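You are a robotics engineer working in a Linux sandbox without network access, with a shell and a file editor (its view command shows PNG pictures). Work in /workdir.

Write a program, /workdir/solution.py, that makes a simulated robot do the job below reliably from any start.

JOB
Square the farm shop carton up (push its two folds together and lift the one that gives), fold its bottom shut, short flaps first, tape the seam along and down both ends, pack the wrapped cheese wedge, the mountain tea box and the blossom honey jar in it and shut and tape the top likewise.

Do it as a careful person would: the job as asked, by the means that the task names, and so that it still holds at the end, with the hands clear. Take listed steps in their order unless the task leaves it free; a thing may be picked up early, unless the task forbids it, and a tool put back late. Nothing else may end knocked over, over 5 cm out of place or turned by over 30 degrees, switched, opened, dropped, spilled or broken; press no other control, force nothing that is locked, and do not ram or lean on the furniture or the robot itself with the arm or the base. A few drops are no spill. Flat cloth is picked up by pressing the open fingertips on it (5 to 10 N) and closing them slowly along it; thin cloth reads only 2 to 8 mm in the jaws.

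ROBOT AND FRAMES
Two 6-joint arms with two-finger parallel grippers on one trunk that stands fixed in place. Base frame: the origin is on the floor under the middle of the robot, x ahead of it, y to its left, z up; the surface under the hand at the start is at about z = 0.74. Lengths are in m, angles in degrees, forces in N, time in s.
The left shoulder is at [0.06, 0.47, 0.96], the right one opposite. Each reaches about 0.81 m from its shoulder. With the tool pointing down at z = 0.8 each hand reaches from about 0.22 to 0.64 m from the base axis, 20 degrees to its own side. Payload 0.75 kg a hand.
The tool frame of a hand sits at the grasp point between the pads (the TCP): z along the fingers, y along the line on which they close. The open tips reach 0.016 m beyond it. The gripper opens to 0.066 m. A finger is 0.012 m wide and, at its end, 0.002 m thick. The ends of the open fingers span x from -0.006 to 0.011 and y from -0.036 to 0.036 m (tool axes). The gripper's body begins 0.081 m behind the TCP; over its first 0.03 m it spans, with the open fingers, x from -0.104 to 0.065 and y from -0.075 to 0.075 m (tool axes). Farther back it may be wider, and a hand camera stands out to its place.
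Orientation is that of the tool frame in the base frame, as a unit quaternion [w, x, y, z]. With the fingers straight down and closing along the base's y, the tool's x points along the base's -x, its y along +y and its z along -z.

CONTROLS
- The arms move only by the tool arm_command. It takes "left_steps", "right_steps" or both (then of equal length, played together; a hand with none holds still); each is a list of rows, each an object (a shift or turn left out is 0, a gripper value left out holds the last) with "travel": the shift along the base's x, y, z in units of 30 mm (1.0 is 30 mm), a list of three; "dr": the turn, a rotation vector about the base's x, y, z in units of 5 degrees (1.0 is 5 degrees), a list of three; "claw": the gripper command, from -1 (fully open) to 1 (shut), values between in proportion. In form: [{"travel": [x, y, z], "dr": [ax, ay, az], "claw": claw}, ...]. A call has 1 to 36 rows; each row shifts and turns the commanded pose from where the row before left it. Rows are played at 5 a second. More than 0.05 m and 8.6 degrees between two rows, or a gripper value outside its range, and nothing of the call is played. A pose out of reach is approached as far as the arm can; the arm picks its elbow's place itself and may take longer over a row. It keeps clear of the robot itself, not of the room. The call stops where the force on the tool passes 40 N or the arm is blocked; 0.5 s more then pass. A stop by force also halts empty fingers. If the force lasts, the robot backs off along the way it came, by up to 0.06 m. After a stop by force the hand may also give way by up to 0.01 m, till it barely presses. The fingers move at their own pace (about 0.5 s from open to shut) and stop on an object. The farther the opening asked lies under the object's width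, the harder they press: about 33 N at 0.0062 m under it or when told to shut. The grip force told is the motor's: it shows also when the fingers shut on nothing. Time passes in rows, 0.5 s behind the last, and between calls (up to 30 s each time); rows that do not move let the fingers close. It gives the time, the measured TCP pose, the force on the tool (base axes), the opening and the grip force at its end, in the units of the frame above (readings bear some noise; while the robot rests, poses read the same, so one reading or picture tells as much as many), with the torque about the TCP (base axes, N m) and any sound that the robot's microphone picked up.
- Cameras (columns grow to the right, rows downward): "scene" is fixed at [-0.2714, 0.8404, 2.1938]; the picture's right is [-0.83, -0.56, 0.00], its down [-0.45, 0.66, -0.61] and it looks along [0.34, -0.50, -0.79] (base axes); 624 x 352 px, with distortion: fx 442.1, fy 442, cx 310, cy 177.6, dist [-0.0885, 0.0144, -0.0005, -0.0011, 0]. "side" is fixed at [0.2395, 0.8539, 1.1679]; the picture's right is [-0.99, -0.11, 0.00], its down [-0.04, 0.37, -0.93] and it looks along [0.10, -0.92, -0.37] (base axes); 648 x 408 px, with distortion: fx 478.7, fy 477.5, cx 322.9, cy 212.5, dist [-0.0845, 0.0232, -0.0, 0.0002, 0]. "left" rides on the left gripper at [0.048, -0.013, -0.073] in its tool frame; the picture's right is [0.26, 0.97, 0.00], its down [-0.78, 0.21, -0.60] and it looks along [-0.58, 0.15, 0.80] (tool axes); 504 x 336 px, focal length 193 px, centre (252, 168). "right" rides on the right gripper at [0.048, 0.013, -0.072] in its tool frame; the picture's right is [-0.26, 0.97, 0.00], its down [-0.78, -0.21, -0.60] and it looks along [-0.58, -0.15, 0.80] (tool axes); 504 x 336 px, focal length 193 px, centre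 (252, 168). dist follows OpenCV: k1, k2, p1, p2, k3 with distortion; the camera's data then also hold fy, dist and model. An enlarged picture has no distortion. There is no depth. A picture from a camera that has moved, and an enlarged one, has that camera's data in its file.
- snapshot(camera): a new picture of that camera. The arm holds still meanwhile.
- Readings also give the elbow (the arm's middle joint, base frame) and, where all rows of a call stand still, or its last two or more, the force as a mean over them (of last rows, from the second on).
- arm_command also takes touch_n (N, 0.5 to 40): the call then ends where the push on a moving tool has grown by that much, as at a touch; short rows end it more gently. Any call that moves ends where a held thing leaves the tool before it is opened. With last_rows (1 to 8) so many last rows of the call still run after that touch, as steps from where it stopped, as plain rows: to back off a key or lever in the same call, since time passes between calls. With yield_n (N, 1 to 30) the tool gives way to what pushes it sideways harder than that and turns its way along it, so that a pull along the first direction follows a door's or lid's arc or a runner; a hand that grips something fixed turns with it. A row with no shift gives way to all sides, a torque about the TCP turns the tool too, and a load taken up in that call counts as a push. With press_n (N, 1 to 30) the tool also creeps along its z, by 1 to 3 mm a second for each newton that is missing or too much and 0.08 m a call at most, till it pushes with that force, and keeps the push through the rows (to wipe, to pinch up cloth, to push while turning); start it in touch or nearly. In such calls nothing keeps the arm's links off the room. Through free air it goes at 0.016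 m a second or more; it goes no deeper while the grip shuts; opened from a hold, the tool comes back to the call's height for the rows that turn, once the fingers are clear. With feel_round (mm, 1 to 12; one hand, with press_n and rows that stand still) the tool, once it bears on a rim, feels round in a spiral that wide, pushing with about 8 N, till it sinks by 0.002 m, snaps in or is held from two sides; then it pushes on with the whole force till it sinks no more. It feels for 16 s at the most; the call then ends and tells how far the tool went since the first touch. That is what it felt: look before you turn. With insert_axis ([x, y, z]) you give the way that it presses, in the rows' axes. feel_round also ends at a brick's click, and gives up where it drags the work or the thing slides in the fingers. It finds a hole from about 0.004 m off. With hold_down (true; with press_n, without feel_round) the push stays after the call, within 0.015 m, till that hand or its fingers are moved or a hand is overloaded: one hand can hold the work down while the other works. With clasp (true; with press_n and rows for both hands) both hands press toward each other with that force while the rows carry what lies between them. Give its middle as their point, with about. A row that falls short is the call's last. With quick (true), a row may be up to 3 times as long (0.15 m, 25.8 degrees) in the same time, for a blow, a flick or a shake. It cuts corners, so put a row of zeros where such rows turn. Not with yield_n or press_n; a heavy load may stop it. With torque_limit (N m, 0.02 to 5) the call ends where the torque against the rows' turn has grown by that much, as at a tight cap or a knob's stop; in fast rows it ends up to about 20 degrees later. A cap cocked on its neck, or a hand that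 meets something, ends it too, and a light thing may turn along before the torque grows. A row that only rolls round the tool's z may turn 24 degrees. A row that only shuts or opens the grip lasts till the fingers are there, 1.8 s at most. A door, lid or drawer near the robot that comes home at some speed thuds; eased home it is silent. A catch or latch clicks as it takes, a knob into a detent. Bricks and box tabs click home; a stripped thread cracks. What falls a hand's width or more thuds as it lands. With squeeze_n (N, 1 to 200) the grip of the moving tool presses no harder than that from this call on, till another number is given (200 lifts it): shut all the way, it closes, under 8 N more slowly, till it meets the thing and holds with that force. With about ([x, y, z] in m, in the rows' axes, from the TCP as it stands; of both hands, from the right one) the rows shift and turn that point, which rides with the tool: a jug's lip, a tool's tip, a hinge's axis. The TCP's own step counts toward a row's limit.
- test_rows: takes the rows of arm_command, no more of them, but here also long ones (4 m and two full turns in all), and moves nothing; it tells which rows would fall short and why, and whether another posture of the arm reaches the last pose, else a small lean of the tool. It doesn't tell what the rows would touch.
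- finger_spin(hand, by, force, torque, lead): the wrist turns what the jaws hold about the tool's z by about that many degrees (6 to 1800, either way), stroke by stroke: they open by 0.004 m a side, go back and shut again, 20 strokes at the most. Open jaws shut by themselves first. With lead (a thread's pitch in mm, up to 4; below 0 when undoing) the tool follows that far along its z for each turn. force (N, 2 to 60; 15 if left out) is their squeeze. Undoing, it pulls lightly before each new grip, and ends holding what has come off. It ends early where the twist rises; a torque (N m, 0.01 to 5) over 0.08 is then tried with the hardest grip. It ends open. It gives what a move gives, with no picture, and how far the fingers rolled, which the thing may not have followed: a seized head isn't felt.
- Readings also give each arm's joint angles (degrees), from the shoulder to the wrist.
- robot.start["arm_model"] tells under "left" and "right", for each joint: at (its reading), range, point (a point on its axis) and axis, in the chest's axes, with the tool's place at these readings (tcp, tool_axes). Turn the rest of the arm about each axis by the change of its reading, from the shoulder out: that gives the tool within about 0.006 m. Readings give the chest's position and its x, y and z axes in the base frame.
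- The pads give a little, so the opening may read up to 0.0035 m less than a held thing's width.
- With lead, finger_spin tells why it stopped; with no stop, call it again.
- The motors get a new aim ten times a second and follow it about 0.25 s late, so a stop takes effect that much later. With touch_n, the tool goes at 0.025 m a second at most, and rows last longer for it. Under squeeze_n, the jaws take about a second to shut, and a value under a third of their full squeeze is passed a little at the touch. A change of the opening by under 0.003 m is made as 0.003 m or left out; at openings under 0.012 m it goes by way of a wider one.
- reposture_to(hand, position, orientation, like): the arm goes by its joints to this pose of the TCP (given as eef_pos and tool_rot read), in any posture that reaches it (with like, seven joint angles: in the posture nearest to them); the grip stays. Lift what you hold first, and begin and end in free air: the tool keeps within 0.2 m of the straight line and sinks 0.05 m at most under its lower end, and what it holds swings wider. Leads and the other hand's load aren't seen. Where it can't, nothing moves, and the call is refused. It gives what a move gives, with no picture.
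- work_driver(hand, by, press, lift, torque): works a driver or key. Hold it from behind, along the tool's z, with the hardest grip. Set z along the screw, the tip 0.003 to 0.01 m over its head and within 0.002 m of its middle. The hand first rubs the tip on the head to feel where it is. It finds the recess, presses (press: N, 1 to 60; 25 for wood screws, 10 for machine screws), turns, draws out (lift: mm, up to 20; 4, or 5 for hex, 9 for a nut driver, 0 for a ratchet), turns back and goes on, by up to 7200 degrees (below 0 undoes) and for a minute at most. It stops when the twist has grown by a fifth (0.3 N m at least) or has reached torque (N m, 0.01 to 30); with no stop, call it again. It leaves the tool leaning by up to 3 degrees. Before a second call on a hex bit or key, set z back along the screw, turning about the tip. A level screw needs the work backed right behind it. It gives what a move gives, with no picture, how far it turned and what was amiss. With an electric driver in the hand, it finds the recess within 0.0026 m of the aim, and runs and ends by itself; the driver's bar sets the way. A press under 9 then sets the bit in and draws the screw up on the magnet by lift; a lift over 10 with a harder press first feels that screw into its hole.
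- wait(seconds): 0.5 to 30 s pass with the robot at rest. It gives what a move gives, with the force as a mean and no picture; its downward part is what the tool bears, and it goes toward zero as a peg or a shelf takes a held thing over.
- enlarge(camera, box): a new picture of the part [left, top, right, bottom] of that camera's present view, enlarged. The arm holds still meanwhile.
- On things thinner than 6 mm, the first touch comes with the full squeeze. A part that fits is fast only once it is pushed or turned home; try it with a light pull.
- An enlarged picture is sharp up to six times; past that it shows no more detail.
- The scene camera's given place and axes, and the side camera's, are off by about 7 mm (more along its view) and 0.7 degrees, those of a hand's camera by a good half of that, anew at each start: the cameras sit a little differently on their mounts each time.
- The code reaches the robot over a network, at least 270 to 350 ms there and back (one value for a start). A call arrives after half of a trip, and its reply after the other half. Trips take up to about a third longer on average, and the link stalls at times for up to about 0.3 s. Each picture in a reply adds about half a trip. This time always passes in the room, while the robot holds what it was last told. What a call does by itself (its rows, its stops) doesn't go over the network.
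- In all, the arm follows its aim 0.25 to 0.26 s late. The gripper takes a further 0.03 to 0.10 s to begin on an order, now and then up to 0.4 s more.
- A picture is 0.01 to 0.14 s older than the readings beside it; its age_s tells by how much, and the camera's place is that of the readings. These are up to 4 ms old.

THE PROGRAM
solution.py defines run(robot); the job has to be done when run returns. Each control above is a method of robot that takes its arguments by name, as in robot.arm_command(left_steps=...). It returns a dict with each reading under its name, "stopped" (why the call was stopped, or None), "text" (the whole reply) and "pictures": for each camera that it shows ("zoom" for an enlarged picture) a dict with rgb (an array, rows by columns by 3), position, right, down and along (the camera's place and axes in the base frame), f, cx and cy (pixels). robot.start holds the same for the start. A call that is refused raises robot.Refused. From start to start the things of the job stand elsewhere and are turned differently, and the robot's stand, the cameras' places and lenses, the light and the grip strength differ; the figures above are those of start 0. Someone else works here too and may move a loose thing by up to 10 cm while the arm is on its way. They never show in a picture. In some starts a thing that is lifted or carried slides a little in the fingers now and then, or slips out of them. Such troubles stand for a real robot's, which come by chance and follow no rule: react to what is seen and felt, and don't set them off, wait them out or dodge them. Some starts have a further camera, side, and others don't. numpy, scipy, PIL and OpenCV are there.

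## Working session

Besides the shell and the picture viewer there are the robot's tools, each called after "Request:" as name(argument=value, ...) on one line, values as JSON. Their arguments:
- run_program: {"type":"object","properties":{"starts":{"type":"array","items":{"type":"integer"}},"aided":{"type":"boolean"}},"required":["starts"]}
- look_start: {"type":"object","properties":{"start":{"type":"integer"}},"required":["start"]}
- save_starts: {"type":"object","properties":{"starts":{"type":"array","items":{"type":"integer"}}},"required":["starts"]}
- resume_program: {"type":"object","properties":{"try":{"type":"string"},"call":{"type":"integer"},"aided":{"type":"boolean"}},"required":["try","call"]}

Start 0 reads:
clock: 0.0
left_eef_pos: [0.3602, 0.2106, 1.0298]
left_tool_rot: [-0.006, 0.002, 1.0, 0.004]
left_wrist_force: [0.0, -0.1, 0.3]
left_moment: [0.06, 0.01, -0.02]
left_grip_width: 0.066
left_finger_force: 0.2
left_joint angles: [40.8, 7.9, 0.0, 85.7, 0.2, 87.2, 40.6]
left_elbow: [0.1358, 0.404, 1.2489]
right_eef_pos: [0.329, -0.1268, 1.0241]
right_tool_rot: [-0.005, -0.002, 1.0, -0.006]
right_wrist_force: [-0.7, 0.0, 0.4]
right_moment: [-0.04, 0.03, -0.01]
right_grip_width: 0.066
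right_finger_force: 0.1
right_joint angles: [51.9, 15.9, 0.0, 75.8, 0.1, 89.3, 51.6]
right_elbow: [0.1457, -0.3598, 1.2318]
chest position: [0.0, -0.0002, 0.9601]
chest axes: [[1.0, -0.0002, 0.0], [0.0002, 1.0, 0.0], [0.0, 0.0, 1.0]]
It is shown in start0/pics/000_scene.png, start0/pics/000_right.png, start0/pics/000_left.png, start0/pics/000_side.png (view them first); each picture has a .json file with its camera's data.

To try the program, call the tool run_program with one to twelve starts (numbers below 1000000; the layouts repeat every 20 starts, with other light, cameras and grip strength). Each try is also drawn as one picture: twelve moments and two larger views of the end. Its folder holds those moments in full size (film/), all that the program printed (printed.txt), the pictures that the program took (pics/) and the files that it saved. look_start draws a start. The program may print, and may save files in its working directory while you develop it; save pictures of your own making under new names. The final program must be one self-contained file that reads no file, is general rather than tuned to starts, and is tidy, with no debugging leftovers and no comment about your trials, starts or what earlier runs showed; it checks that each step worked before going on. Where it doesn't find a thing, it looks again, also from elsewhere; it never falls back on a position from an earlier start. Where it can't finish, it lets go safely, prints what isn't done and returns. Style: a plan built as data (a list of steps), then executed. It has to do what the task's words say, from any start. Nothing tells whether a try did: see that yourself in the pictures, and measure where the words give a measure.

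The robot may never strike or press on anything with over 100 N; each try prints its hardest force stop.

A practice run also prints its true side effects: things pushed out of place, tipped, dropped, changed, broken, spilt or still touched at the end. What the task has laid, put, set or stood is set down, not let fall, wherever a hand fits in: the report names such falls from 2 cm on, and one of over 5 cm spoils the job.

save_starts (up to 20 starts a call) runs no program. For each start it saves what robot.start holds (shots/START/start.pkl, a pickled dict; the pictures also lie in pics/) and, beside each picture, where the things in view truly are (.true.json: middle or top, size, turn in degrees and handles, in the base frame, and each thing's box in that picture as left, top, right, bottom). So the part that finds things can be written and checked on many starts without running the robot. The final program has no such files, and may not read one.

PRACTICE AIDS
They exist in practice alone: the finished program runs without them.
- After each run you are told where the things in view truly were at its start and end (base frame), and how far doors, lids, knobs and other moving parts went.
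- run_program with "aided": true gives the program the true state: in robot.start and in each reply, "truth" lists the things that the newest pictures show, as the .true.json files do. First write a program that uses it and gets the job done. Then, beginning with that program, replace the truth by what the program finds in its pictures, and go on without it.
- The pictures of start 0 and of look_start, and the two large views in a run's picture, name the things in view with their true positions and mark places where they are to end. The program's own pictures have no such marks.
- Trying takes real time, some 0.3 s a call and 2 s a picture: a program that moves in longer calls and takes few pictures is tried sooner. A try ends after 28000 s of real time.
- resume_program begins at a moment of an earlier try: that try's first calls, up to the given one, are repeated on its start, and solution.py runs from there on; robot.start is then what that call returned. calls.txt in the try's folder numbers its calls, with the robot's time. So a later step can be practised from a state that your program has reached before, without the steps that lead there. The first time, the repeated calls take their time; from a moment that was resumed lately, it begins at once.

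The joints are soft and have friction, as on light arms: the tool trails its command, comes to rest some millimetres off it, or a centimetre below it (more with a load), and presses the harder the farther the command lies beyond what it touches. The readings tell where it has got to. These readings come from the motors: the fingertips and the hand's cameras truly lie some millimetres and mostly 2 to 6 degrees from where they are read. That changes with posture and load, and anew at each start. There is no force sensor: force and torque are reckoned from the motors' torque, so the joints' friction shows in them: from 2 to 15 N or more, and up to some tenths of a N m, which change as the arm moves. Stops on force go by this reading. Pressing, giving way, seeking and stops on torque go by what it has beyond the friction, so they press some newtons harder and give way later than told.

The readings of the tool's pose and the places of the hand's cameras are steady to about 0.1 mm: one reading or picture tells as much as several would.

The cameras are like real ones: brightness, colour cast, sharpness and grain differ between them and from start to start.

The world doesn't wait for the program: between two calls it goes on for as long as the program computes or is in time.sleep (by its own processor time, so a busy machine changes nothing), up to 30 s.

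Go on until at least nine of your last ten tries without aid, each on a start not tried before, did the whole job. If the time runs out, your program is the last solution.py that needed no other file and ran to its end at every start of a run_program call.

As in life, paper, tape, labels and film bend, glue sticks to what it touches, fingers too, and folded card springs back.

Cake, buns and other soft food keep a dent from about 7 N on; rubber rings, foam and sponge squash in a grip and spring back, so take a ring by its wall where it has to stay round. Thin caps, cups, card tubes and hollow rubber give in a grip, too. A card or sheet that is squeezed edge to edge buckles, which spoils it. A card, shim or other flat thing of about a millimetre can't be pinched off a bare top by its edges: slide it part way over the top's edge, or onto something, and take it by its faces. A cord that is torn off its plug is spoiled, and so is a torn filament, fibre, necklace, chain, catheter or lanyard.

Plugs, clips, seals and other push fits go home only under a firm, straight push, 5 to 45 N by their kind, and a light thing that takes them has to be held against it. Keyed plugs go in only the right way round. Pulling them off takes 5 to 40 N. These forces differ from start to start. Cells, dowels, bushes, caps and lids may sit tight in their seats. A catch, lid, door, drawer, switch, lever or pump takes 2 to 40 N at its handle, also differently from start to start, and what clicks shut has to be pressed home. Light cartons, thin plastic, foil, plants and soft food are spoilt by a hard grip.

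```bash
cd /workdir; ls -laR . | head -50; nproc; free -g; python3 --version
```

```text
.:
total 16
drwxr-xr-x  4 agent agent 4096 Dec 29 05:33 .
drwxr-xr-x 22 root  root  4096 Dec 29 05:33 ..
drwxr-xr-x  2 agent agent 4096 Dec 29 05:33 pics
drwxr-xr-x  3 agent agent 4096 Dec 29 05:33 start0

./pics:
total 8
drwxr-xr-x 2 agent agent 4096 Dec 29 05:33 .
drwxr-xr-x 4 agent agent 4096 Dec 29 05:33 ..

./start0:
total 12
drwxr-xr-x 3 agent agent 4096 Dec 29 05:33 .
drwxr-xr-x 4 agent agent 4096 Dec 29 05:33 ..
drwxr-xr-x 2 agent agent 4096 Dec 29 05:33 pics

./start0/pics:
total 1192
drwxr-xr-x 2 agent agent   4096 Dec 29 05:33 .
drwxr-xr-x 3 agent agent   4096 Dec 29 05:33 ..
-rw-r--r-- 1 agent agent    196 Jan  1  1970 000_left.json
-rw-r--r-- 1 agent agent 221736 Jan  1  1970 000_left.png
-rw-r--r-- 1 agent agent    201 Jan  1  1970 000_right.json
-rw-r--r-- 1 agent agent 241837 Jan  1  1970 000_right.png
-rw-r--r-- 1 agent agent    279 Jan  1  1970 000_scene.json
-rw-r--r-- 1 agent agent 332438 Jan  1  1970 000_scene.png
-rw-r--r-- 1 agent agent    274 Jan  1  1970 000_side.json
-rw-r--r-- 1 agent agent 387137 Jan  1  1970 000_side.png
2
               total        used        free      shared  buff/cache   available
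Mem:               3           0           3           0           0           3
Swap:              0           0           0
Python 3.13.15
```

View /workdir/start0/pics/000_scene.png

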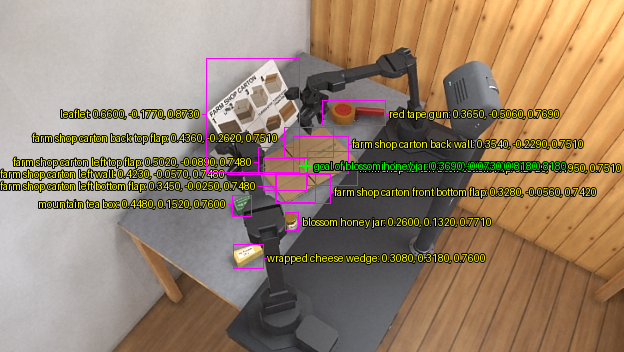

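View /workdir/start0/pics/000_side.png

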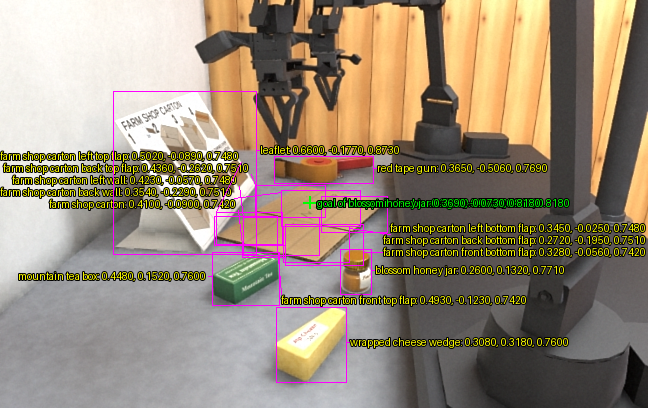

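View /workdir/start0/pics/000_left.png

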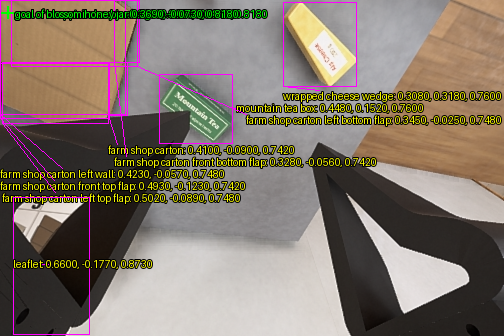

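View /workdir/start0/pics/000_right.png

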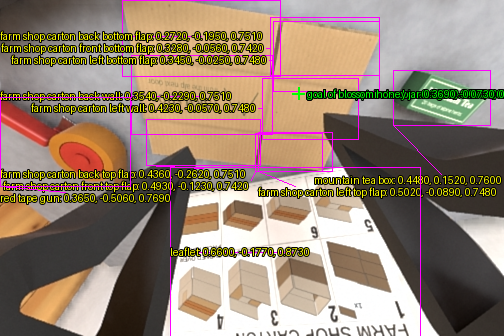

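Request:
save_starts(starts=[0,1,2,3,4,5,6,7,8,9,10,11,12,13,14,15,16,17,18,19])

```text
shots/0: start.pkl, pics/000_scene.true.json, pics/000_right.true.json, pics/000_left.true.json, pics/000_side.true.json
shots/1: start.pkl, pics/000_scene.true.json, pics/000_right.true.json, pics/000_left.true.json, pics/000_side.true.json
shots/2: start.pkl, pics/000_scene.true.json, pics/000_right.true.json, pics/000_left.true.json, pics/000_side.true.json
shots/3: start.pkl, pics/000_scene.true.json, pics/000_right.true.json, pics/000_left.true.json, pics/000_side.true.json
shots/4: start.pkl, pics/000_scene.true.json, pics/000_right.true.json, pics/000_left.true.json, pics/000_side.true.json
shots/5: start.pkl, pics/000_scene.true.json, pics/000_right.true.json, pics/000_left.true.json, pics/000_side.true.json
shots/6: start.pkl, pics/000_scene.true.json, pics/000_right.true.json, pics/000_left.true.json, pics/000_side.true.json
shots/7: start.pkl, pics/000_scene.true.json, pics/000_right.true.json, pics/000_left.true.json, pics/000_side.true.json
shots/8: start.pkl, pics/000_scene.true.json, pics/000_right.true.json, pics/000_left.true.json, pics/000_side.true.json
shots/9: start.pkl, pics/000_scene.true.json, pics/000_right.true.json, pics/000_left.true.json, pics/000_side.true.json
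shots/10: start.pkl, pics/000_scene.true.json, pics/000_right.true.json, pics/000_left.true.json, pics/000_side.true.json
shots/11: start.pkl, pics/000_scene.true.json, pics/000_right.true.json, pics/000_left.true.json, pics/000_side.true.json
shots/12: start.pkl, pics/000_scene.true.json, pics/000_right.true.json, pics/000_left.true.json, pics/000_side.true.json
shots/13: start.pkl, pics/000_scene.true.json, pics/000_right.true.json, pics/000_left.true.json, pics/000_side.true.json
shots/14: start.pkl, pics/000_scene.true.json, pics/000_right.true.json, pics/000_left.true.json, pics/000_side.true.json
shots/15: start.pkl, pics/000_scene.true.json, pics/000_right.true.json, pics/000_left.true.json, pics/000_side.true.json
shots/16: start.pkl, pics/000_scene.true.json, pics/000_right.true.json, pics/000_left.true.json, pics/000_side.true.json
shots/17: start.pkl, pics/000_scene.true.json, pics/000_right.true.json, pics/000_left.true.json, pics/000_side.true.json
shots/18: start.pkl, pics/000_scene.true.json, pics/000_right.true.json, pics/000_left.true.json, pics/000_side.true.json
shots/19: start.pkl, pics/000_scene.true.json, pics/000_right.true.json, pics/000_left.true.json, pics/000_side.true.json
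```

```bash
cd /workdir; cat start0/pics/*.json; pip list 2>/dev/null
```

```text
{"position": [0.313, 0.1977, 1.1028], "right": [-0.2522, 0.9676, 0.0112], "down": [0.784, 0.1976, 0.5885], "along": [0.5672, 0.1572, -0.8085], "f": 193.0, "cx": 252.0, "cy": 168.0, "age_s": 0.089}{"position": [0.2808, -0.1137, 1.0969], "right": [0.2535, 0.9672, -0.0135], "down": [0.7824, -0.1969, 0.5909], "along": [0.5689, -0.1603, -0.8067], "f": 193.0, "cx": 252.0, "cy": 168.0, "age_s": 0.073}{"position": [-0.2714, 0.8404, 2.1938], "right": [-0.8276, -0.5613, 0.0], "down": [-0.4459, 0.6574, -0.6075], "along": [0.341, -0.5028, -0.7943], "f": 442.1, "cx": 310.0, "cy": 177.6, "fy": 442.0, "dist": [-0.0885, 0.0144, -0.0005, -0.0011, 0], "model": "radial", "age_s": 0.068}{"position": [0.2395, 0.8539, 1.1679], "right": [-0.9944, -0.106, 0.0], "down": [-0.0391, 0.3666, -0.9296], "along": [0.0986, -0.9243, -0.3687], "f": 478.7, "cx": 322.9, "cy": 212.5, "fy": 477.5, "dist": [-0.0845, 0.0232, -0.0, 0.0002, 0], "model": "radial", "age_s": 0.074}
```

```bash
cd /workdir; ls shots/0 shots/0/pics; cat shots/0/pics/000_scene.true.json; echo; python3 -c "
import pickle
d=pickle.load(open('shots/0/start.pkl','rb'))
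for k,v in d.items():
    if k=='pictures':
        for kk,vv in v.items(): print(kk,{a:(b if a!='rgb' else b.shape) for a,b in vv.items()})
    else: print(k,v)
"; python3 -c "
import importlib.metadata as m
print([(d.metadata['Name'],d.version) for d in m.distributions()])"; which gcc g++ cc
```

```text
shots/0:
pics
start.pkl

shots/0/pics:
000_left.json
000_left.png
000_left.true.json
000_right.json
000_right.png
000_right.true.json
000_scene.json
000_scene.png
000_scene.true.json
000_side.json
000_side.png
000_side.true.json
{"time_s": 0.0, "things": [{"name": "farm shop carton", "centre": [0.41, -0.09, 0.742], "size": [0.22, 0.101, 0.004], "yaw": -112.0, "tilt": 0, "foot_top_z": [0.74, 0.743]}, {"name": "wrapped cheese wedge", "centre": [0.308, 0.318, 0.76], "size": [0.12, 0.052, 0.04], "yaw": -118.0, "tilt": 0, "foot_top_z": [0.74, 0.78], "box": [233, 244, 263, 268]}, {"name": "farm shop carton inside", "top": [0.369, -0.073, 0.818], "size": [0.208, 0.138], "yaw": -112.0}, {"name": "mountain tea box", "centre": [0.448, 0.152, 0.76], "size": [0.11, 0.052, 0.04], "yaw": 60.0, "tilt": 0, "foot_top_z": [0.74, 0.78], "box": [232, 195, 251, 216]}, {"name": "blossom honey jar", "centre": [0.26, 0.132, 0.771], "size": [0.052, 0.052, 0.062], "yaw": -87.0, "tilt": 0, "foot_top_z": [0.74, 0.802], "box": [285, 212, 298, 230]}, {"name": "farm shop carton back bottom flap", "centre": [0.272, -0.195, 0.751], "handles": [[0.231, -0.217, 0.751]], "moves": "turns", "axis": [-0.37, -0.93, 0.0], "pivot": [0.307, -0.21, 0.751], "now": 0.0, "shut_open": [90.0, 0.0], "box": [307, 151, 357, 185]}, {"name": "farm shop carton front bottom flap", "centre": [0.328, -0.056, 0.742], "handles": [[0.314, -0.012, 0.742]], "moves": "turns", "axis": [0.37, 0.93, 0.0], "pivot": [0.363, -0.071, 0.742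], "now": 0.0, "shut_open": [90.0, 0.0], "box": [276, 174, 330, 203]}, {"name": "farm shop carton back wall", "centre": [0.354, -0.229, 0.751], "moves": "turns", "axis": [-0.93, 0.37, 0.0], "pivot": [0.313, -0.331, 0.749], "now": 178.0, "shut_open": [90.0, 0.0], "box": [293, 136, 348, 173]}, {"name": "farm shop carton left bottom flap", "centre": [0.345, -0.025, 0.748], "handles": [[0.308, -0.036, 0.749]], "moves": "turns", "axis": [-0.37, -0.93, 0.03], "pivot": [0.38, -0.039, 0.748], "now": 0.0, "shut_open": [90.0, 0.0], "box": [275, 173, 315, 202]}, {"name": "farm shop carton left wall", "centre": [0.423, -0.057, 0.748], "moves": "turns", "axis": [-0.93, 0.37, 0.0], "pivot": [0.395, -0.127, 0.749], "now": 2.0, "shut_open": [90.0, 0.0], "box": [263, 158, 306, 190]}, {"name": "farm shop carton back top flap", "centre": [0.436, -0.262, 0.751], "handles": [[0.464, -0.273, 0.751]], "moves": "turns", "axis": [0.37, 0.93, 0.0], "pivot": [0.401, -0.247, 0.751], "now": 0.0, "shut_open": [90.0, 0.0], "box": [284, 127, 333, 157]}, {"name": "farm shop carton front top flap", "centre": [0.493, -0.123, 0.742], "handles": [[0.52, -0.134, 0.742]], "moves": "turns", "axis": [-0.37, -0.93, 0.0], "pivot": [0.457, -0.108, 0.742], "now": 0.0, "shut_open": [90.0, 0.0]}, {"name": "farm shop carton left top flap", "centre": [0.502, -0.089, 0.748], "handles": [[0.53, -0.1, 0.748]], "moves": "turns", "axis": [0.37, 0.93, -0.03], "pivot": [0.467, -0.074, 0.748], "now": 0.0, "shut_open": [90.0, 0.0], "box": [258, 147, 293, 174]}, {"name": "leaflet", "centre": [0.66, -0.177, 0.873], "size": [0.42, 0.193, 0.265], "yaw": -91.0, "tilt": 0, "foot_top_z": [0.74, 1.005], "box": [206, 58, 299, 172]}, {"name": "red tape gun", "centre": [0.365, -0.506, 0.769], "size": [0.307, 0.125, 0.058], "yaw": 28.0, "tilt":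 0, "foot_top_z": [0.74, 0.798], "handles": [[0.291, -0.565, 0.769]], "box": [322, 100, 385, 125]}]}
stopped None
text clock: 0.0
left_eef_pos: [0.3602, 0.2106, 1.0298]
left_tool_rot: [-0.006, 0.002, 1.0, 0.004]
left_wrist_force: [0.0, -0.1, 0.3]
left_moment: [0.06, 0.01, -0.02]
left_grip_width: 0.066
left_finger_force: 0.2
left_joint angles: [40.8, 7.9, 0.0, 85.7, 0.2, 87.2, 40.6]
left_elbow: [0.1358, 0.404, 1.2489]
right_eef_pos: [0.329, -0.1268, 1.0241]
right_tool_rot: [-0.005, -0.002, 1.0, -0.006]
right_wrist_force: [-0.7, 0.0, 0.4]
right_moment: [-0.04, 0.03, -0.01]
right_grip_width: 0.066
right_finger_force: 0.1
right_joint angles: [51.9, 15.9, 0.0, 75.8, 0.1, 89.3, 51.6]
right_elbow: [0.1457, -0.3598, 1.2318]
chest position: [0.0, -0.0002, 0.9601]
chest axes: [[1.0, -0.0002, 0.0], [0.0002, 1.0, 0.0], [0.0, 0.0, 1.0]]
clock 0.0
left_eef_pos [0.3602, 0.2106, 1.0298]
left_tool_rot [-0.006, 0.002, 1.0, 0.004]
left_wrist_force [0.0, -0.1, 0.3]
left_moment [0.06, 0.01, -0.02]
left_grip_width 0.066
left_finger_force 0.2
left_joint angles [40.8, 7.9, 0.0, 85.7, 0.2, 87.2, 40.6]
left_elbow [0.1358, 0.404, 1.2489]
right_eef_pos [0.329, -0.1268, 1.0241]
right_tool_rot [-0.005, -0.002, 1.0, -0.006]
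right_wrist_force [-0.7, 0.0, 0.4]
right_moment [-0.04, 0.03, -0.01]
right_grip_width 0.066
right_finger_force 0.1
right_joint angles [51.9, 15.9, 0.0, 75.8, 0.1, 89.3, 51.6]
right_elbow [0.1457, -0.3598, 1.2318]
chest position [0.0, -0.0002, 0.9601]
chest axes [[1.0, -0.0002, 0.0], [0.0002, 1.0, 0.0], [0.0, 0.0, 1.0]]
scene {'position': array([-0.2714,  0.8404,  2.1938]), 'right': array([-0.8276, -0.5613,  0.    ]), 'down': array([-0.4459,  0.6574, -0.6075]), 'along': array([ 0.341 , -0.5028, -0.7943]), 'f': 442.1, 'cx': 310.0, 'cy': 177.6, 'fy': 442.0, 'dist': array([-0.0885,  0.0144, -0.0005, -0.0011,  0.    ]), 'model': 'radial', 'age_s': 0.068, 'rgb': (352, 624, 3)}
right {'position': array([ 0.2808, -0.1137,  1.0969]), 'right': array([ 0.2535,  0.9672, -0.0135]), 'down': array([ 0.7824, -0.1969,  0.5909]), 'along': array([ 0.5689, -0.1603, -0.8067]), 'f': 193.0, 'cx': 252.0, 'cy': 168.0, 'age_s': 0.073, 'rgb': (336, 504, 3)}
left {'position': array([0.313 , 0.1977, 1.1028]), 'right': array([-0.2522,  0.9676,  0.0112]), 'down': array([0.784 , 0.1976, 0.5885]), 'along': array([ 0.5672,  0.1572, -0.8085]), 'f': 193.0, 'cx': 252.0, 'cy': 168.0, 'age_s': 0.089, 'rgb': (336, 504, 3)}
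side {'position': array([0.2395, 0.8539, 1.1679]), 'right': array([-0.9944, -0.106 ,  0.    ]), 'down': array([-0.0391,  0.3666, -0.9296]), 'along': array([ 0.0986, -0.9243, -0.3687]), 'f': 478.7, 'cx': 322.9, 'cy': 212.5, 'fy': 477.5, 'dist': array([-0.0845,  0.0232, -0.    ,  0.0002,  0.    ]), 'model': 'radial', 'age_s': 0.074, 'rgb': (408, 648, 3)}
arm_model {'left': {'at': [40.79, 7.95, 0.0, 85.73, 0.16, 87.21, 40.58], 'range': [[-175.0, 175.0], [-104.0, 70.0], [0.0, 0.0], [2.0, 178.0], [-175.0, 175.0], [-105.0, 126.0], [-175.0, 175.0]], 'point': [[0.06, 0.47, -0.048], [0.06, 0.47, 0.0], [0.06, 0.47, 0.0], [0.1361, 0.4044, 0.2889], [0.2872, 0.274, 0.276], [0.3627, 0.2088, 0.2696], [0.3613, 0.2096, 0.1649]], 'axis': [[0.0, 0.0, -1.0], [0.6533, 0.7571, 0.0], [0.0, 0.0, 0.0], [0.6533, 0.7571, 0.0], [-0.7555, 0.652, 0.0642], [0.6532, 0.7572, -0.0029], [0.0137, -0.008, 0.9999]], 'slides': [False, False, False, False, False, False, False], 'tcp': [0.3601, 0.2104, 0.0699], 'tool_axes': [[-0.9999, 0.0028, 0.0129], [0.0029, 1.0, 0.008], [-0.0129, 0.008, -0.9999]]}, 'right': {'at': [51.87, 15.87, 0.0, 75.77, 0.1, 89.27, 51.63], 'range': [[-175.0, 175.0], [-104.0, 70.0], [0.0, 0.0], [2.0, 178.0], [-175.0, 175.0], [-105.0, 126.0], [-175.0, 175.0]], 'point': [[0.06, -0.47, -0.0481], [0.06, -0.47, 0.0], [0.06, -0.47, 0.0], [0.146, -0.3604, 0.2723], [0.2695, -0.2031, 0.2665], [0.3312, -0.1245, 0.2637], [0.33, -0.1257, 0.1589]], 'axis': [[0.0, 0.0, 1.0], [-0.7866, 0.6174, 0.0], [0.0, 0.0, 0.0], [-0.7866, 0.6174, 0.0], [0.6172, 0.7863, -0.0287], [-0.7866, 0.6175, 0.0018], [-0.0112, -0.0115, -0.9999]], 'slides': [False, False, False, False, False, False, False], 'tcp': [0.329, -0.1268, 0.064], 'tool_axes': [[-0.9999, -0.0033, 0.0105], [-0.0035, 0.9999, -0.0114], [-0.0104, -0.0114, -0.9999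]]}}
[('opencv-python-headless', '4.12.0.88'), ('PyOpenGL', '3.1.10'), ('scipy', '1.16.1'), ('pillow', '12.3.0'), ('fsspec', '2024.12.0'), ('numpy', '2.3.5'), ('absl-py', '2.2.2'), ('glfw', '2.10.0'), ('mujoco', '3.10.0'), ('etils', '1.12.0'), ('typing_extensions', '4.15.0'), ('importlib_resources', '6.4.4'), ('zipp', '3.21.0')]which: no gcc in (/usr/local/sbin:/usr/local/bin:/usr/sbin:/usr/bin:/sbin:/bin)
which: no g++ in (/usr/local/sbin:/usr/local/bin:/usr/sbin:/usr/bin:/sbin:/bin)
which: no cc in (/usr/local/sbin:/usr/local/bin:/usr/sbin:/usr/bin:/sbin:/bin)
```

```bash
cd /workdir; mkdir -p v; python3 -c "
import pickle, cv2, numpy as np
d=pickle.load(open('shots/0/start.pkl','rb'))
for k,v in d['pictures'].items():
    cv2.imwrite(f'v/s0_{k}.png', cv2.resize(v['rgb'][:,:,::-1],None,fx=2.5,fy=2.5,interpolation=cv2.INTER_CUBIC))
import json,glob
for s in range(20):
    T={}
    for f in glob.glob(f'shots/{s}/pics/*.true.json'):
        for t in json.load(open(f))['things']: T[t['name']]=t
    print(s)
    for n,t in T.items():
        if 'flap' in n or 'wall' in n: continue
        print('   ',n,t.get('centre',t.get('top')),t['size'],t['yaw'],t.get('handles',''))
" | head -150
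```

```text
0
    farm shop carton [0.41, -0.09, 0.742] [0.22, 0.101, 0.004] -112.0 
    wrapped cheese wedge [0.308, 0.318, 0.76] [0.12, 0.052, 0.04] -118.0 
    farm shop carton inside [0.369, -0.073, 0.818] [0.208, 0.138] -112.0 
    mountain tea box [0.448, 0.152, 0.76] [0.11, 0.052, 0.04] 60.0 
    blossom honey jar [0.26, 0.132, 0.771] [0.052, 0.052, 0.062] -87.0 
    leaflet [0.66, -0.177, 0.873] [0.42, 0.193, 0.265] -91.0 
    red tape gun [0.365, -0.506, 0.769] [0.307, 0.125, 0.058] 28.0 [[0.291, -0.565, 0.769]]
1
    farm shop carton [0.346, -0.311, 0.742] [0.22, 0.101, 0.004] -94.0 
    wrapped cheese wedge [0.312, 0.008, 0.76] [0.12, 0.052, 0.04] -160.0 
    farm shop carton inside [0.302, -0.307, 0.818] [0.208, 0.138] -94.0 
    mountain tea box [0.404, -0.127, 0.76] [0.11, 0.052, 0.04] 22.0 
    blossom honey jar [0.57, -0.028, 0.771] [0.052, 0.052, 0.062] 46.0 
2
    farm shop carton [0.465, -0.086, 0.742] [0.22, 0.101, 0.004] -98.0 
    wrapped cheese wedge [0.246, 0.128, 0.76] [0.12, 0.052, 0.04] 143.0 
    farm shop carton inside [0.421, -0.08, 0.818] [0.208, 0.138] -98.0 
    mountain tea box [0.388, 0.207, 0.76] [0.11, 0.052, 0.04] -94.0 
    blossom honey jar [0.464, 0.077, 0.771] [0.052, 0.052, 0.062] 82.0 
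3
    wrapped cheese wedge [0.381, 0.008, 0.76] [0.12, 0.052, 0.04] -59.0 
    farm shop carton inside [0.343, -0.194, 0.818] [0.208, 0.138] -103.0 
    mountain tea box [0.609, 0.056, 0.76] [0.11, 0.052, 0.04] 54.0 
    blossom honey jar [0.504, 0.011, 0.771] [0.052, 0.052, 0.062] -97.0 
    leaflet [0.691, -0.281, 0.873] [0.42, 0.193, 0.265] -90.0 
4
    farm shop carton [0.299, -0.181, 0.742] [0.22, 0.101, 0.004] -84.0 
    wrapped cheese wedge [0.395, 0.15, 0.76] [0.12, 0.052, 0.04] 57.0 
    farm shop carton inside [0.254, -0.186, 0.818] [0.208, 0.138] -84.0 
    mountain tea box [0.557, -0.071, 0.76] [0.11, 0.052, 0.04] -159.0 
    blossom honey jar [0.281, 0.178, 0.771] [0.052, 0.052, 0.062] -70.0 
5
    farm shop carton [0.309, -0.172, 0.742] [0.22, 0.101, 0.004] -93.0 
    wrapped cheese wedge [0.353, 0.135, 0.76] [0.12, 0.052, 0.04] 111.0 
    farm shop carton inside [0.265, -0.169, 0.818] [0.208, 0.138] -93.0 
    mountain tea box [0.5, 0.139, 0.76] [0.11, 0.052, 0.04] -84.0 
    blossom honey jar [0.383, -0.007, 0.771] [0.052, 0.052, 0.062] 144.0 
6
    farm shop carton [0.48, -0.076, 0.742] [0.22, 0.101, 0.004] -110.0 
    wrapped cheese wedge [0.348, 0.385, 0.76] [0.12, 0.052, 0.04] 157.0 
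    farm shop carton inside [0.439, -0.061, 0.818] [0.208, 0.138] -110.0 
    mountain tea box [0.502, 0.229, 0.76] [0.11, 0.052, 0.04] 86.0 
    blossom honey jar [0.304, 0.189, 0.771] [0.052, 0.052, 0.062] 35.0 
    red tape gun [0.346, -0.431, 0.769] [0.307, 0.125, 0.058] 15.0 [[0.26, -0.471, 0.769]]
7
    farm shop carton [0.375, -0.125, 0.742] [0.22, 0.101, 0.004] -90.0 
    wrapped cheese wedge [0.433, 0.128, 0.76] [0.12, 0.052, 0.04] 156.0 
    farm shop carton inside [0.33, -0.125, 0.818] [0.208, 0.138] -90.0 
    mountain tea box [0.33, 0.269, 0.76] [0.11, 0.052, 0.04] 179.0 
    blossom honey jar [0.332, 0.026, 0.771] [0.052, 0.052, 0.062] 93.0 
8
    farm shop carton [0.356, -0.258, 0.742] [0.22, 0.101, 0.004] -128.0 
    wrapped cheese wedge [0.397, 0.005, 0.76] [0.12, 0.052, 0.04] 82.0 
    farm shop carton inside [0.321, -0.231, 0.818] [0.208, 0.138] -128.0 
    mountain tea box [0.523, 0.071, 0.76] [0.11, 0.052, 0.04] -74.0 
    blossom honey jar [0.296, -0.066, 0.771] [0.052, 0.052, 0.062] 18.0 
    leaflet [0.647, -0.309, 0.873] [0.42, 0.193, 0.265] -101.0 
9
    farm shop carton [0.325, -0.175, 0.742] [0.22, 0.101, 0.004] -90.0 
    wrapped cheese wedge [0.387, 0.155, 0.76] [0.12, 0.052, 0.04] 7.0 
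    farm shop carton inside [0.28, -0.175, 0.818] [0.208, 0.138] -90.0 
    mountain tea box [0.395, 0.008, 0.76] [0.11, 0.052, 0.04] 12.0 
    blossom honey jar [0.53, 0.058, 0.771] [0.052, 0.052, 0.062] -175.0 
    leaflet [0.679, -0.25, 0.873] [0.42, 0.193, 0.265] -90.0 
    red tape gun [0.344, -0.586, 0.769] [0.307, 0.125, 0.058] 10.0 [[0.255, -0.619, 0.769]]
10
    farm shop carton [0.375, -0.125, 0.742] [0.22, 0.101, 0.004] -90.0 
    wrapped cheese wedge [0.377, 0.276, 0.76] [0.12, 0.052, 0.04] -153.0 
    farm shop carton inside [0.33, -0.125, 0.818] [0.208, 0.138] -90.0 
    mountain tea box [0.527, 0.107, 0.76] [0.11, 0.052, 0.04] -171.0 
    blossom honey jar [0.384, 0.109, 0.771] [0.052, 0.052, 0.062] -175.0 
11
    farm shop carton [0.333, -0.182, 0.742] [0.22, 0.101, 0.004] -89.0 
    wrapped cheese wedge [0.319, 0.059, 0.76] [0.12, 0.052, 0.04] 24.0 
    farm shop carton inside [0.288, -0.182, 0.818] [0.208, 0.138] -89.0 
    mountain tea box [0.519, 0.161, 0.76] [0.11, 0.052, 0.04] -149.0 
    blossom honey jar [0.445, 0.037, 0.771] [0.052, 0.052, 0.062] 46.0 
    leaflet [0.749, -0.212, 0.873] [0.42, 0.193, 0.265] -107.0 
    red tape gun [0.574, -0.607, 0.769] [0.307, 0.125, 0.058] 18.0 [[0.491, -0.653, 0.769]]
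12
    farm shop carton [0.326, -0.155, 0.742] [0.22, 0.101, 0.004] -70.0 
    wrapped cheese wedge [0.578, 0.137, 0.76] [0.12, 0.052, 0.04] -60.0 
    farm shop carton inside [0.284, -0.17, 0.818] [0.208, 0.138] -70.0 
    mountain tea box [0.461, 0.072, 0.76] [0.11, 0.052, 0.04] -114.0 
    blossom honey jar [0.291, 0.072, 0.771] [0.052, 0.052, 0.062] 18.0 
13
    farm shop carton [0.289, -0.163, 0.742] [0.22, 0.101, 0.004] -102.0 
    wrapped cheese wedge [0.319, 0.043, 0.76] [0.12, 0.052, 0.04] -30.0 
    farm shop carton inside [0.245, -0.154, 0.818] [0.208, 0.138] -102.0 
    mountain tea box [0.492, -0.062, 0.76] [0.11, 0.052, 0.04] 52.0 
    blossom honey jar [0.393, 0.209, 0.771] [0.052, 0.052, 0.062] -17.0 
    leaflet [0.684, -0.249, 0.873] [0.42, 0.193, 0.265] -87.0 
    red tape gun [0.408, -0.596, 0.769] [0.307, 0.125, 0.058] -13.0 [[0.313, -0.592, 0.769]]
14
    farm shop carton [0.467, -0.264, 0.742] [0.22, 0.101, 0.004] -85.0 
    wrapped cheese wedge [0.42, 0.085, 0.76] [0.12, 0.052, 0.04] -38.0 
    farm shop carton inside [0.423, -0.268, 0.818] [0.208, 0.138] -85.0 
    mountain tea box [0.535, 0.035, 0.76] [0.11, 0.052, 0.04] -91.0 
    blossom honey jar [0.306, 0.057, 0.771] [0.052, 0.052, 0.062] 177.0 
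15
    farm shop carton [0.424, -0.263, 0.742] [0.22, 0.101, 0.004] -123.0 
    wrapped cheese wedge [0.303, 0.194, 0.76] [0.12, 0.052, 0.04] 165.0 
    farm shop carton inside [0.386, -0.239, 0.818] [0.208, 0.138] -123.0 
    mountain tea box [0.509, 0.028, 0.76] [0.11, 0.052, 0.04] -99.0 
    blossom honey jar [0.375, 0.018, 0.771] [0.052, 0.052, 0.062] 24.0 
16
    farm shop carton [0.381, -0.167, 0.742] [0.22, 0.101, 0.004] -60.0 
    wrapped cheese wedge [0.313, 0.186, 0.76] [0.12, 0.052, 0.04] -11.0 
    farm shop carton inside [0.343, -0.19, 0.818] [0.208, 0.138] -60.0 
    mountain tea box [0.505, 0.048, 0.76] [0.11, 0.052, 0.04] 50.0 
    blossom honey jar [0.395, 0.032, 0.771] [0.052, 0.052, 0.062] 53.0 
    leaflet [0.744, -0.222, 0.873] [0.42, 0.193, 0.265] -89.0 
17
    farm shop carton [0.317, -0.22, 0.742] [0.22, 0.101, 0.004] -82.0 
    wrapped cheese wedge [0.316, 0.064, 0.76] [0.12, 0.052, 0.04] 91.0 
    farm shop carton inside [0.273, -0.226, 0.818] [0.208, 0.138] -82.0 
    mountain tea box [0.619, -0.062, 0.76] [0.11, 0.052, 0.04] -18.0 
    blossom honey jar [0.411, -0.046, 0.771] [0.052, 0.052, 0.062] 38.0 
    leaflet [0.705, -0.359, 0.873] [0.42, 0.193, 0.265] -93.0 
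    red tape gun [0.399, -0.587, 0.769] [0.307, 0.125, 0.058] 4.0 [[0.307, -0.61, 0.769]]
18
    farm shop carton [0.365, -0.149, 0.742] [0.22, 0.101, 0.004] -106.0 
    wrapped cheese wedge [0.385, 0.266, 0.76] [0.12, 0.052, 0.04] -126.0 
    farm shop carton inside [0.322, -0.137, 0.818] [0.208, 0.138] -106.0 
    mountain tea box [0.421, 0.042, 0.76] [0.11, 0.052, 0.04] -153.0 
    blossom honey jar [0.274, 0.079, 0.771] [0.052, 0.052, 0.062] 117.0 
19
    farm shop carton [0.375, -0.125, 0.742] [0.22, 0.101, 0.004] -90.0 
    wrapped cheese wedge [0.48, 0.161, 0.76] [0.12, 0.052, 0.04] -16.0 
    farm shop carton inside [0.33, -0.125, 0.818] [0.208, 0.138] -90.0 
    mountain tea box [0.572, 0.04, 0.76] [0.11, 0.052, 0.04] -99.0 
    blossom honey jar [0.405, 0.04, 0.771] [0.052, 0.052, 0.062] 22.0 
    red tape gun [0.394, -0.536, 0.769] [0.307, 0.125, 0.058] 10.0 [[0.305, -0.569, 0.769]]
    leaflet [0.729, -0.2, 0.873] [0.42, 0.193, 0.265] -90.0 
```

View /workdir/v/s0_scene.png

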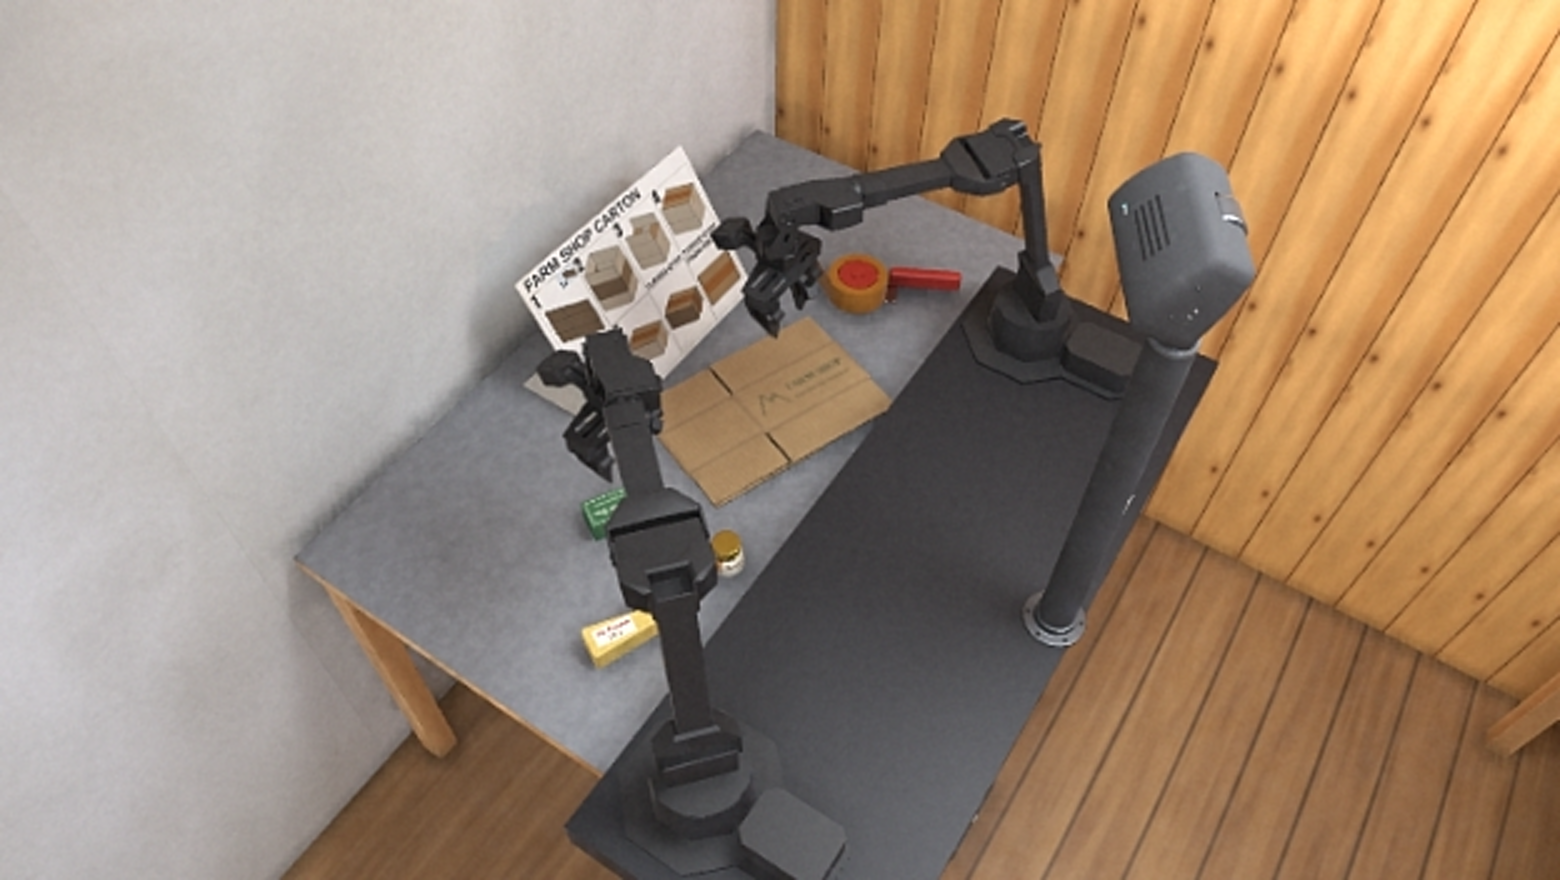

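View /workdir/v/s0_side.png

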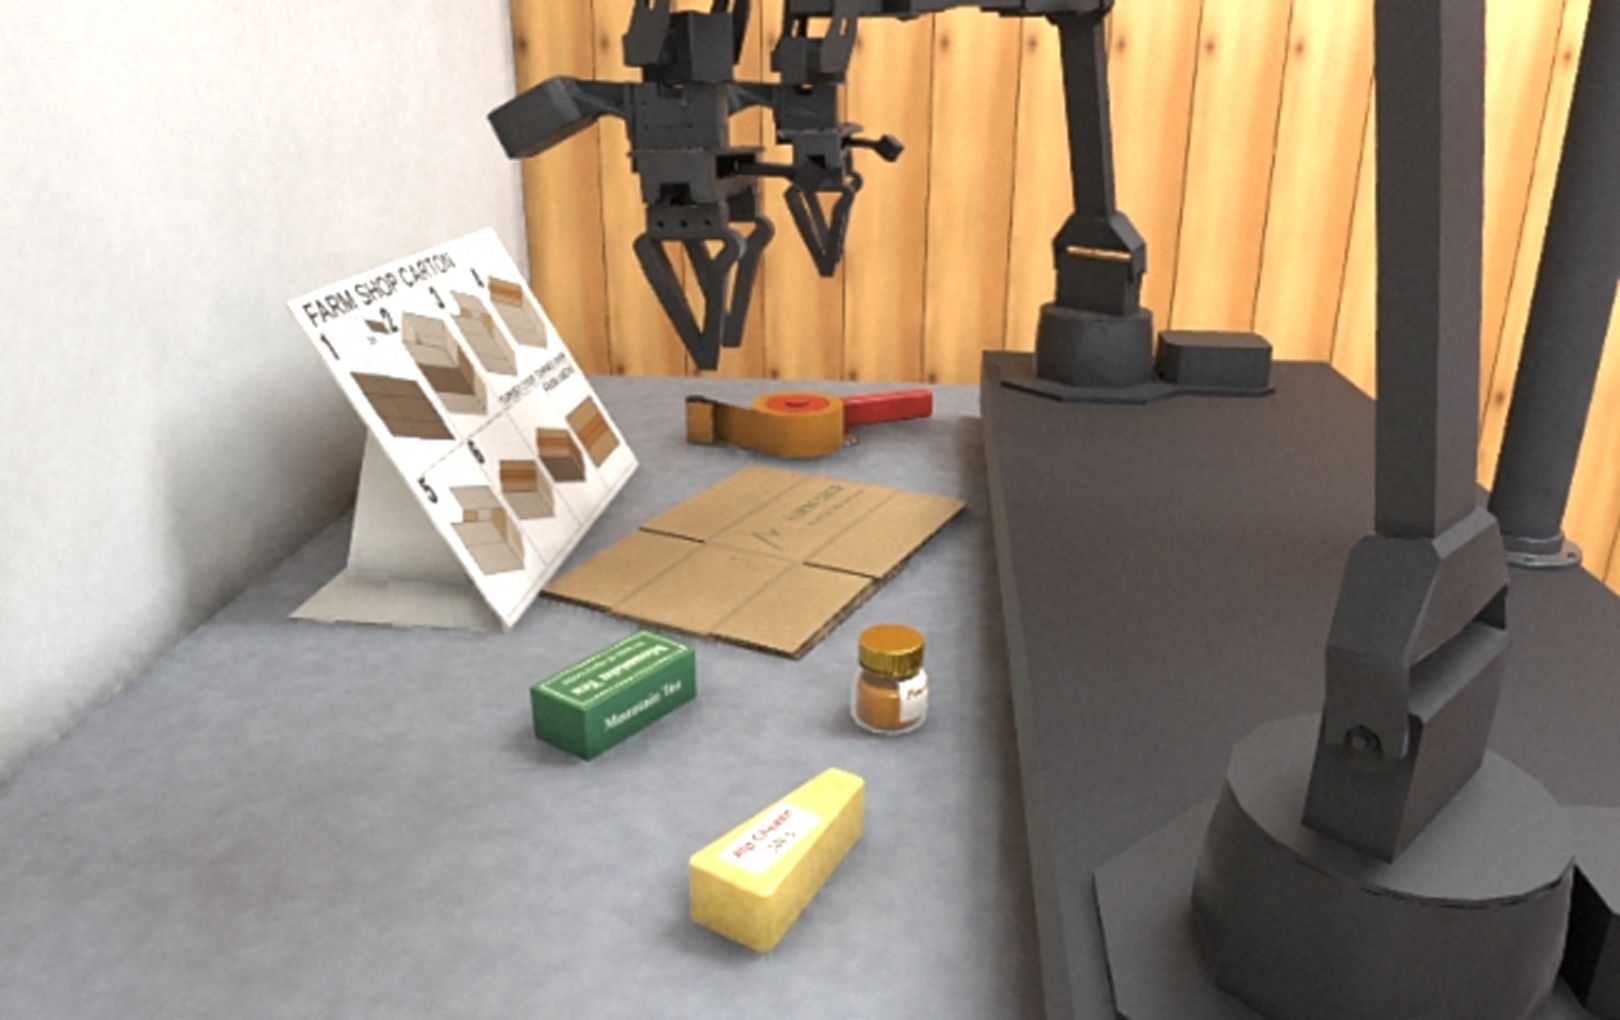

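View /workdir/v/s0_right.png

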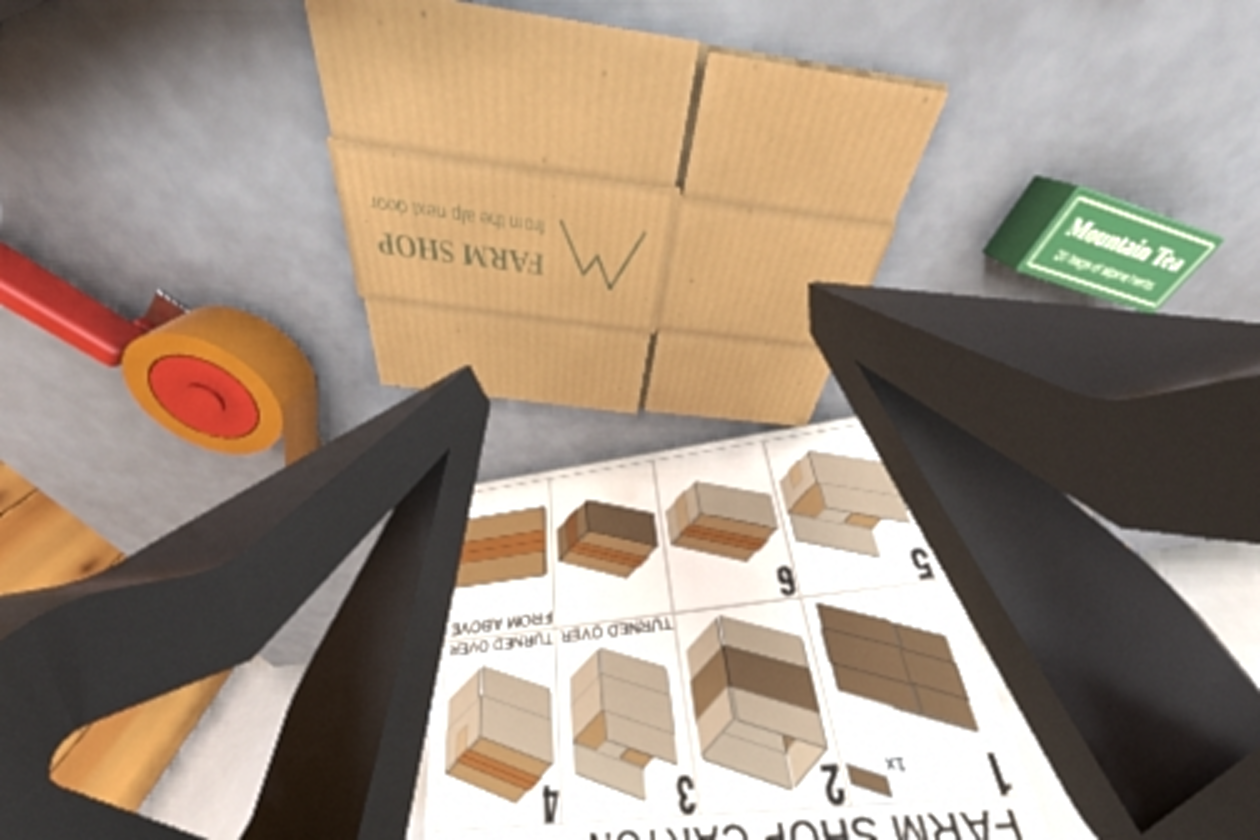

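```bash
cd /workdir; python3 -c "
import pickle, cv2, numpy as np
for cam,crop,sc in [('scene',None,1),('right',None,1),('side',None,1)]:
  for part in range(2):
    ims=[]
    for s in range(part*10,part*10+10):
        d=pickle.load(open(f'shots/{s}/start.pkl','rb'))
        if cam not in d['pictures']:
            continue
        im=d['pictures'][cam]['rgb'][:,:,::-1].copy()
        cv2.putText(im,str(s),(5,25),0,1,(0,0,255),2)
        ims.append(im)
    H=max(i.shape[0] for i in ims);W=max(i.shape[1] for i in ims)
    ims=[cv2.copyMakeBorder(i,0,H-i.shape[0],0,W-i.shape[1],0) for i in ims]
    while len(ims)%3: ims.append(np.zeros_like(ims[0]))
    cv2.imwrite(f'v/all_{cam}{part}.png',np.vstack([np.hstack(ims[i:i+3]) for i in range(0,len(ims),3)]))
for s in range(20):
    d=pickle.load(open(f'shots/{s}/start.pkl','rb'))
    print(s,[(k,v['rgb'].shape[:2],round(v['f']),np.round(v['position'],2).tolist()) for k,v in d['pictures'].items() if k in('scene','side')],d['left_eef_pos'],d['right_eef_pos'],d['chest position'])
"
```

```text
0 [('scene', (352, 624), 442, [-0.27, 0.84, 2.19]), ('side', (408, 648), 479, [0.24, 0.85, 1.17])] [0.3602, 0.2106, 1.0298] [0.329, -0.1268, 1.0241] [0.0, -0.0002, 0.9601]
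1 [('scene', (352, 624), 334, [0.24, -0.92, 1.43]), ('side', (408, 648), 475, [-0.3, 0.75, 1.27])] [0.4085, 0.5627, 0.9475] [0.2526, -0.377, 1.0422] [-0.0, 0.0, 0.9599]
2 [('scene', (352, 624), 407, [0.37, 0.66, 1.39]), ('side', (408, 648), 471, [0.77, -0.8, 1.07])] [0.2672, 0.1105, 1.0764] [0.3211, -0.1469, 1.0386] [-0.0001, 0.0, 0.96]
3 [('scene', (352, 624), 369, [-0.05, 0.62, 1.7]), ('side', (408, 648), 478, [0.23, -0.93, 1.16])] [0.3745, 0.6463, 0.9487] [0.3465, -0.2343, 1.0856] [-0.0001, 0.0001, 0.9601]
4 [('scene', (352, 624), 442, [0.05, -0.83, 1.47]), ('side', (408, 648), 482, [0.41, 0.68, 1.27])] [0.346, 0.0657, 1.0294] [0.3449, -0.2355, 1.0732] [0.0, -0.0, 0.96]
5 [('scene', (352, 624), 406, [0.58, 0.45, 1.57]), ('side', (408, 648), 518, [-0.59, 1.65, 1.73])] [0.2835, 0.0531, 1.0477] [0.3002, -0.1866, 1.0872] [-0.0, -0.0, 0.96]
6 [('scene', (352, 624), 387, [0.19, -0.54, 1.57]), ('side', (408, 648), 473, [-0.0, 0.8, 1.16])] [0.3981, 0.2704, 1.0169] [0.3458, -0.0637, 0.9588] [0.0001, 0.0003, 0.96]
7 [('scene', (352, 624), 407, [0.11, -0.71, 1.44]), ('side', (408, 648), 518, [0.03, 0.73, 1.17])] [0.2719, 0.0954, 1.0618] [0.3125, -0.1647, 1.0439] [-0.0001, -0.0, 0.9602]
8 [('scene', (352, 624), 442, [-0.1, 0.56, 1.73]), ('side', (408, 648), 518, [0.16, 0.61, 1.05])] [0.351, 0.0268, 0.9879] [0.2945, -0.3366, 1.0416] [0.0001, 0.0, 0.96]
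9 [('scene', (352, 624), 442, [-0.17, 0.88, 2.08]), ('side', (408, 648), 518, [-0.25, 0.43, 1.26])] [0.3429, 0.0809, 1.003] [0.4607, -0.3478, 1.0026] [-0.0, -0.0001, 0.96]
10 [('scene', (352, 624), 368, [0.28, -0.75, 1.42]), ('side', (408, 648), 490, [0.05, 0.75, 1.21])] [0.3133, 0.1633, 1.0844] [0.3314, -0.1205, 0.9813] [0.0001, 0.0001, 0.9601]
11 [('scene', (352, 624), 374, [0.45, 0.51, 1.48]), ('side', (408, 648), 518, [0.47, 1.06, 1.09])] [0.2823, 0.0582, 1.0582] [0.3895, -0.3106, 0.9999] [0.0001, 0.0, 0.9597]
12 [('scene', (352, 624), 383, [0.67, -0.66, 1.48]), ('side', (408, 648), 518, [0.1, 0.64, 1.22])] [0.3367, 0.1056, 1.0156] [0.3448, -0.2362, 1.083] [0.0, -0.0001, 0.9601]
13 [('scene', (352, 624), 394, [0.54, 0.56, 1.47]), ('side', (408, 648), 419, [0.06, -0.25, 1.77])] [0.2788, 0.0747, 1.0527] [0.4101, -0.2544, 1.034] [-0.0, -0.0001, 0.9599]
14 [('scene', (352, 624), 442, [0.01, 0.43, 1.89]), ('side', (408, 648), 518, [-0.04, -0.86, 1.25])] [0.3498, 0.0352, 0.9587] [0.4261, -0.4018, 1.083] [-0.0001, -0.0, 0.96]
15 [('scene', (352, 624), 412, [0.07, -0.85, 1.39]), ('side', (408, 648), 480, [0.24, 0.7, 1.12])] [0.3432, 0.0792, 0.9826] [0.3657, -0.3347, 1.0789] [0.0001, -0.0001, 0.9601]
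16 [('scene', (352, 624), 442, [0.04, -0.76, 1.36]), ('side', (408, 648), 518, [0.36, 0.71, 1.11])] [0.3485, 0.0491, 0.9594] [0.3681, -0.1966, 1.0352] [0.0, -0.0001, 0.9601]
17 [('scene', (352, 624), 442, [-0.15, 0.45, 1.83]), ('side', (408, 648), 518, [0.74, 0.58, 1.05])] [0.3482, 0.0503, 0.9894] [0.4115, -0.3329, 1.0389] [0.0, 0.0001, 0.9598]
18 [('scene', (352, 624), 415, [0.22, -0.8, 1.37]), ('side', (408, 648), 485, [0.11, 0.77, 1.18])] [0.3279, 0.1299, 1.0132] [0.3742, -0.1843, 1.0059] [0.0001, 0.0002, 0.96]
19 [('scene', (352, 624), 442, [0.69, 0.54, 1.88]), ('side', (408, 648), 438, [0.17, -0.07, 1.75])] [0.274, 0.0908, 1.0588] [0.3581, -0.2129, 1.018] [0.0001, -0.0, 0.96]
```

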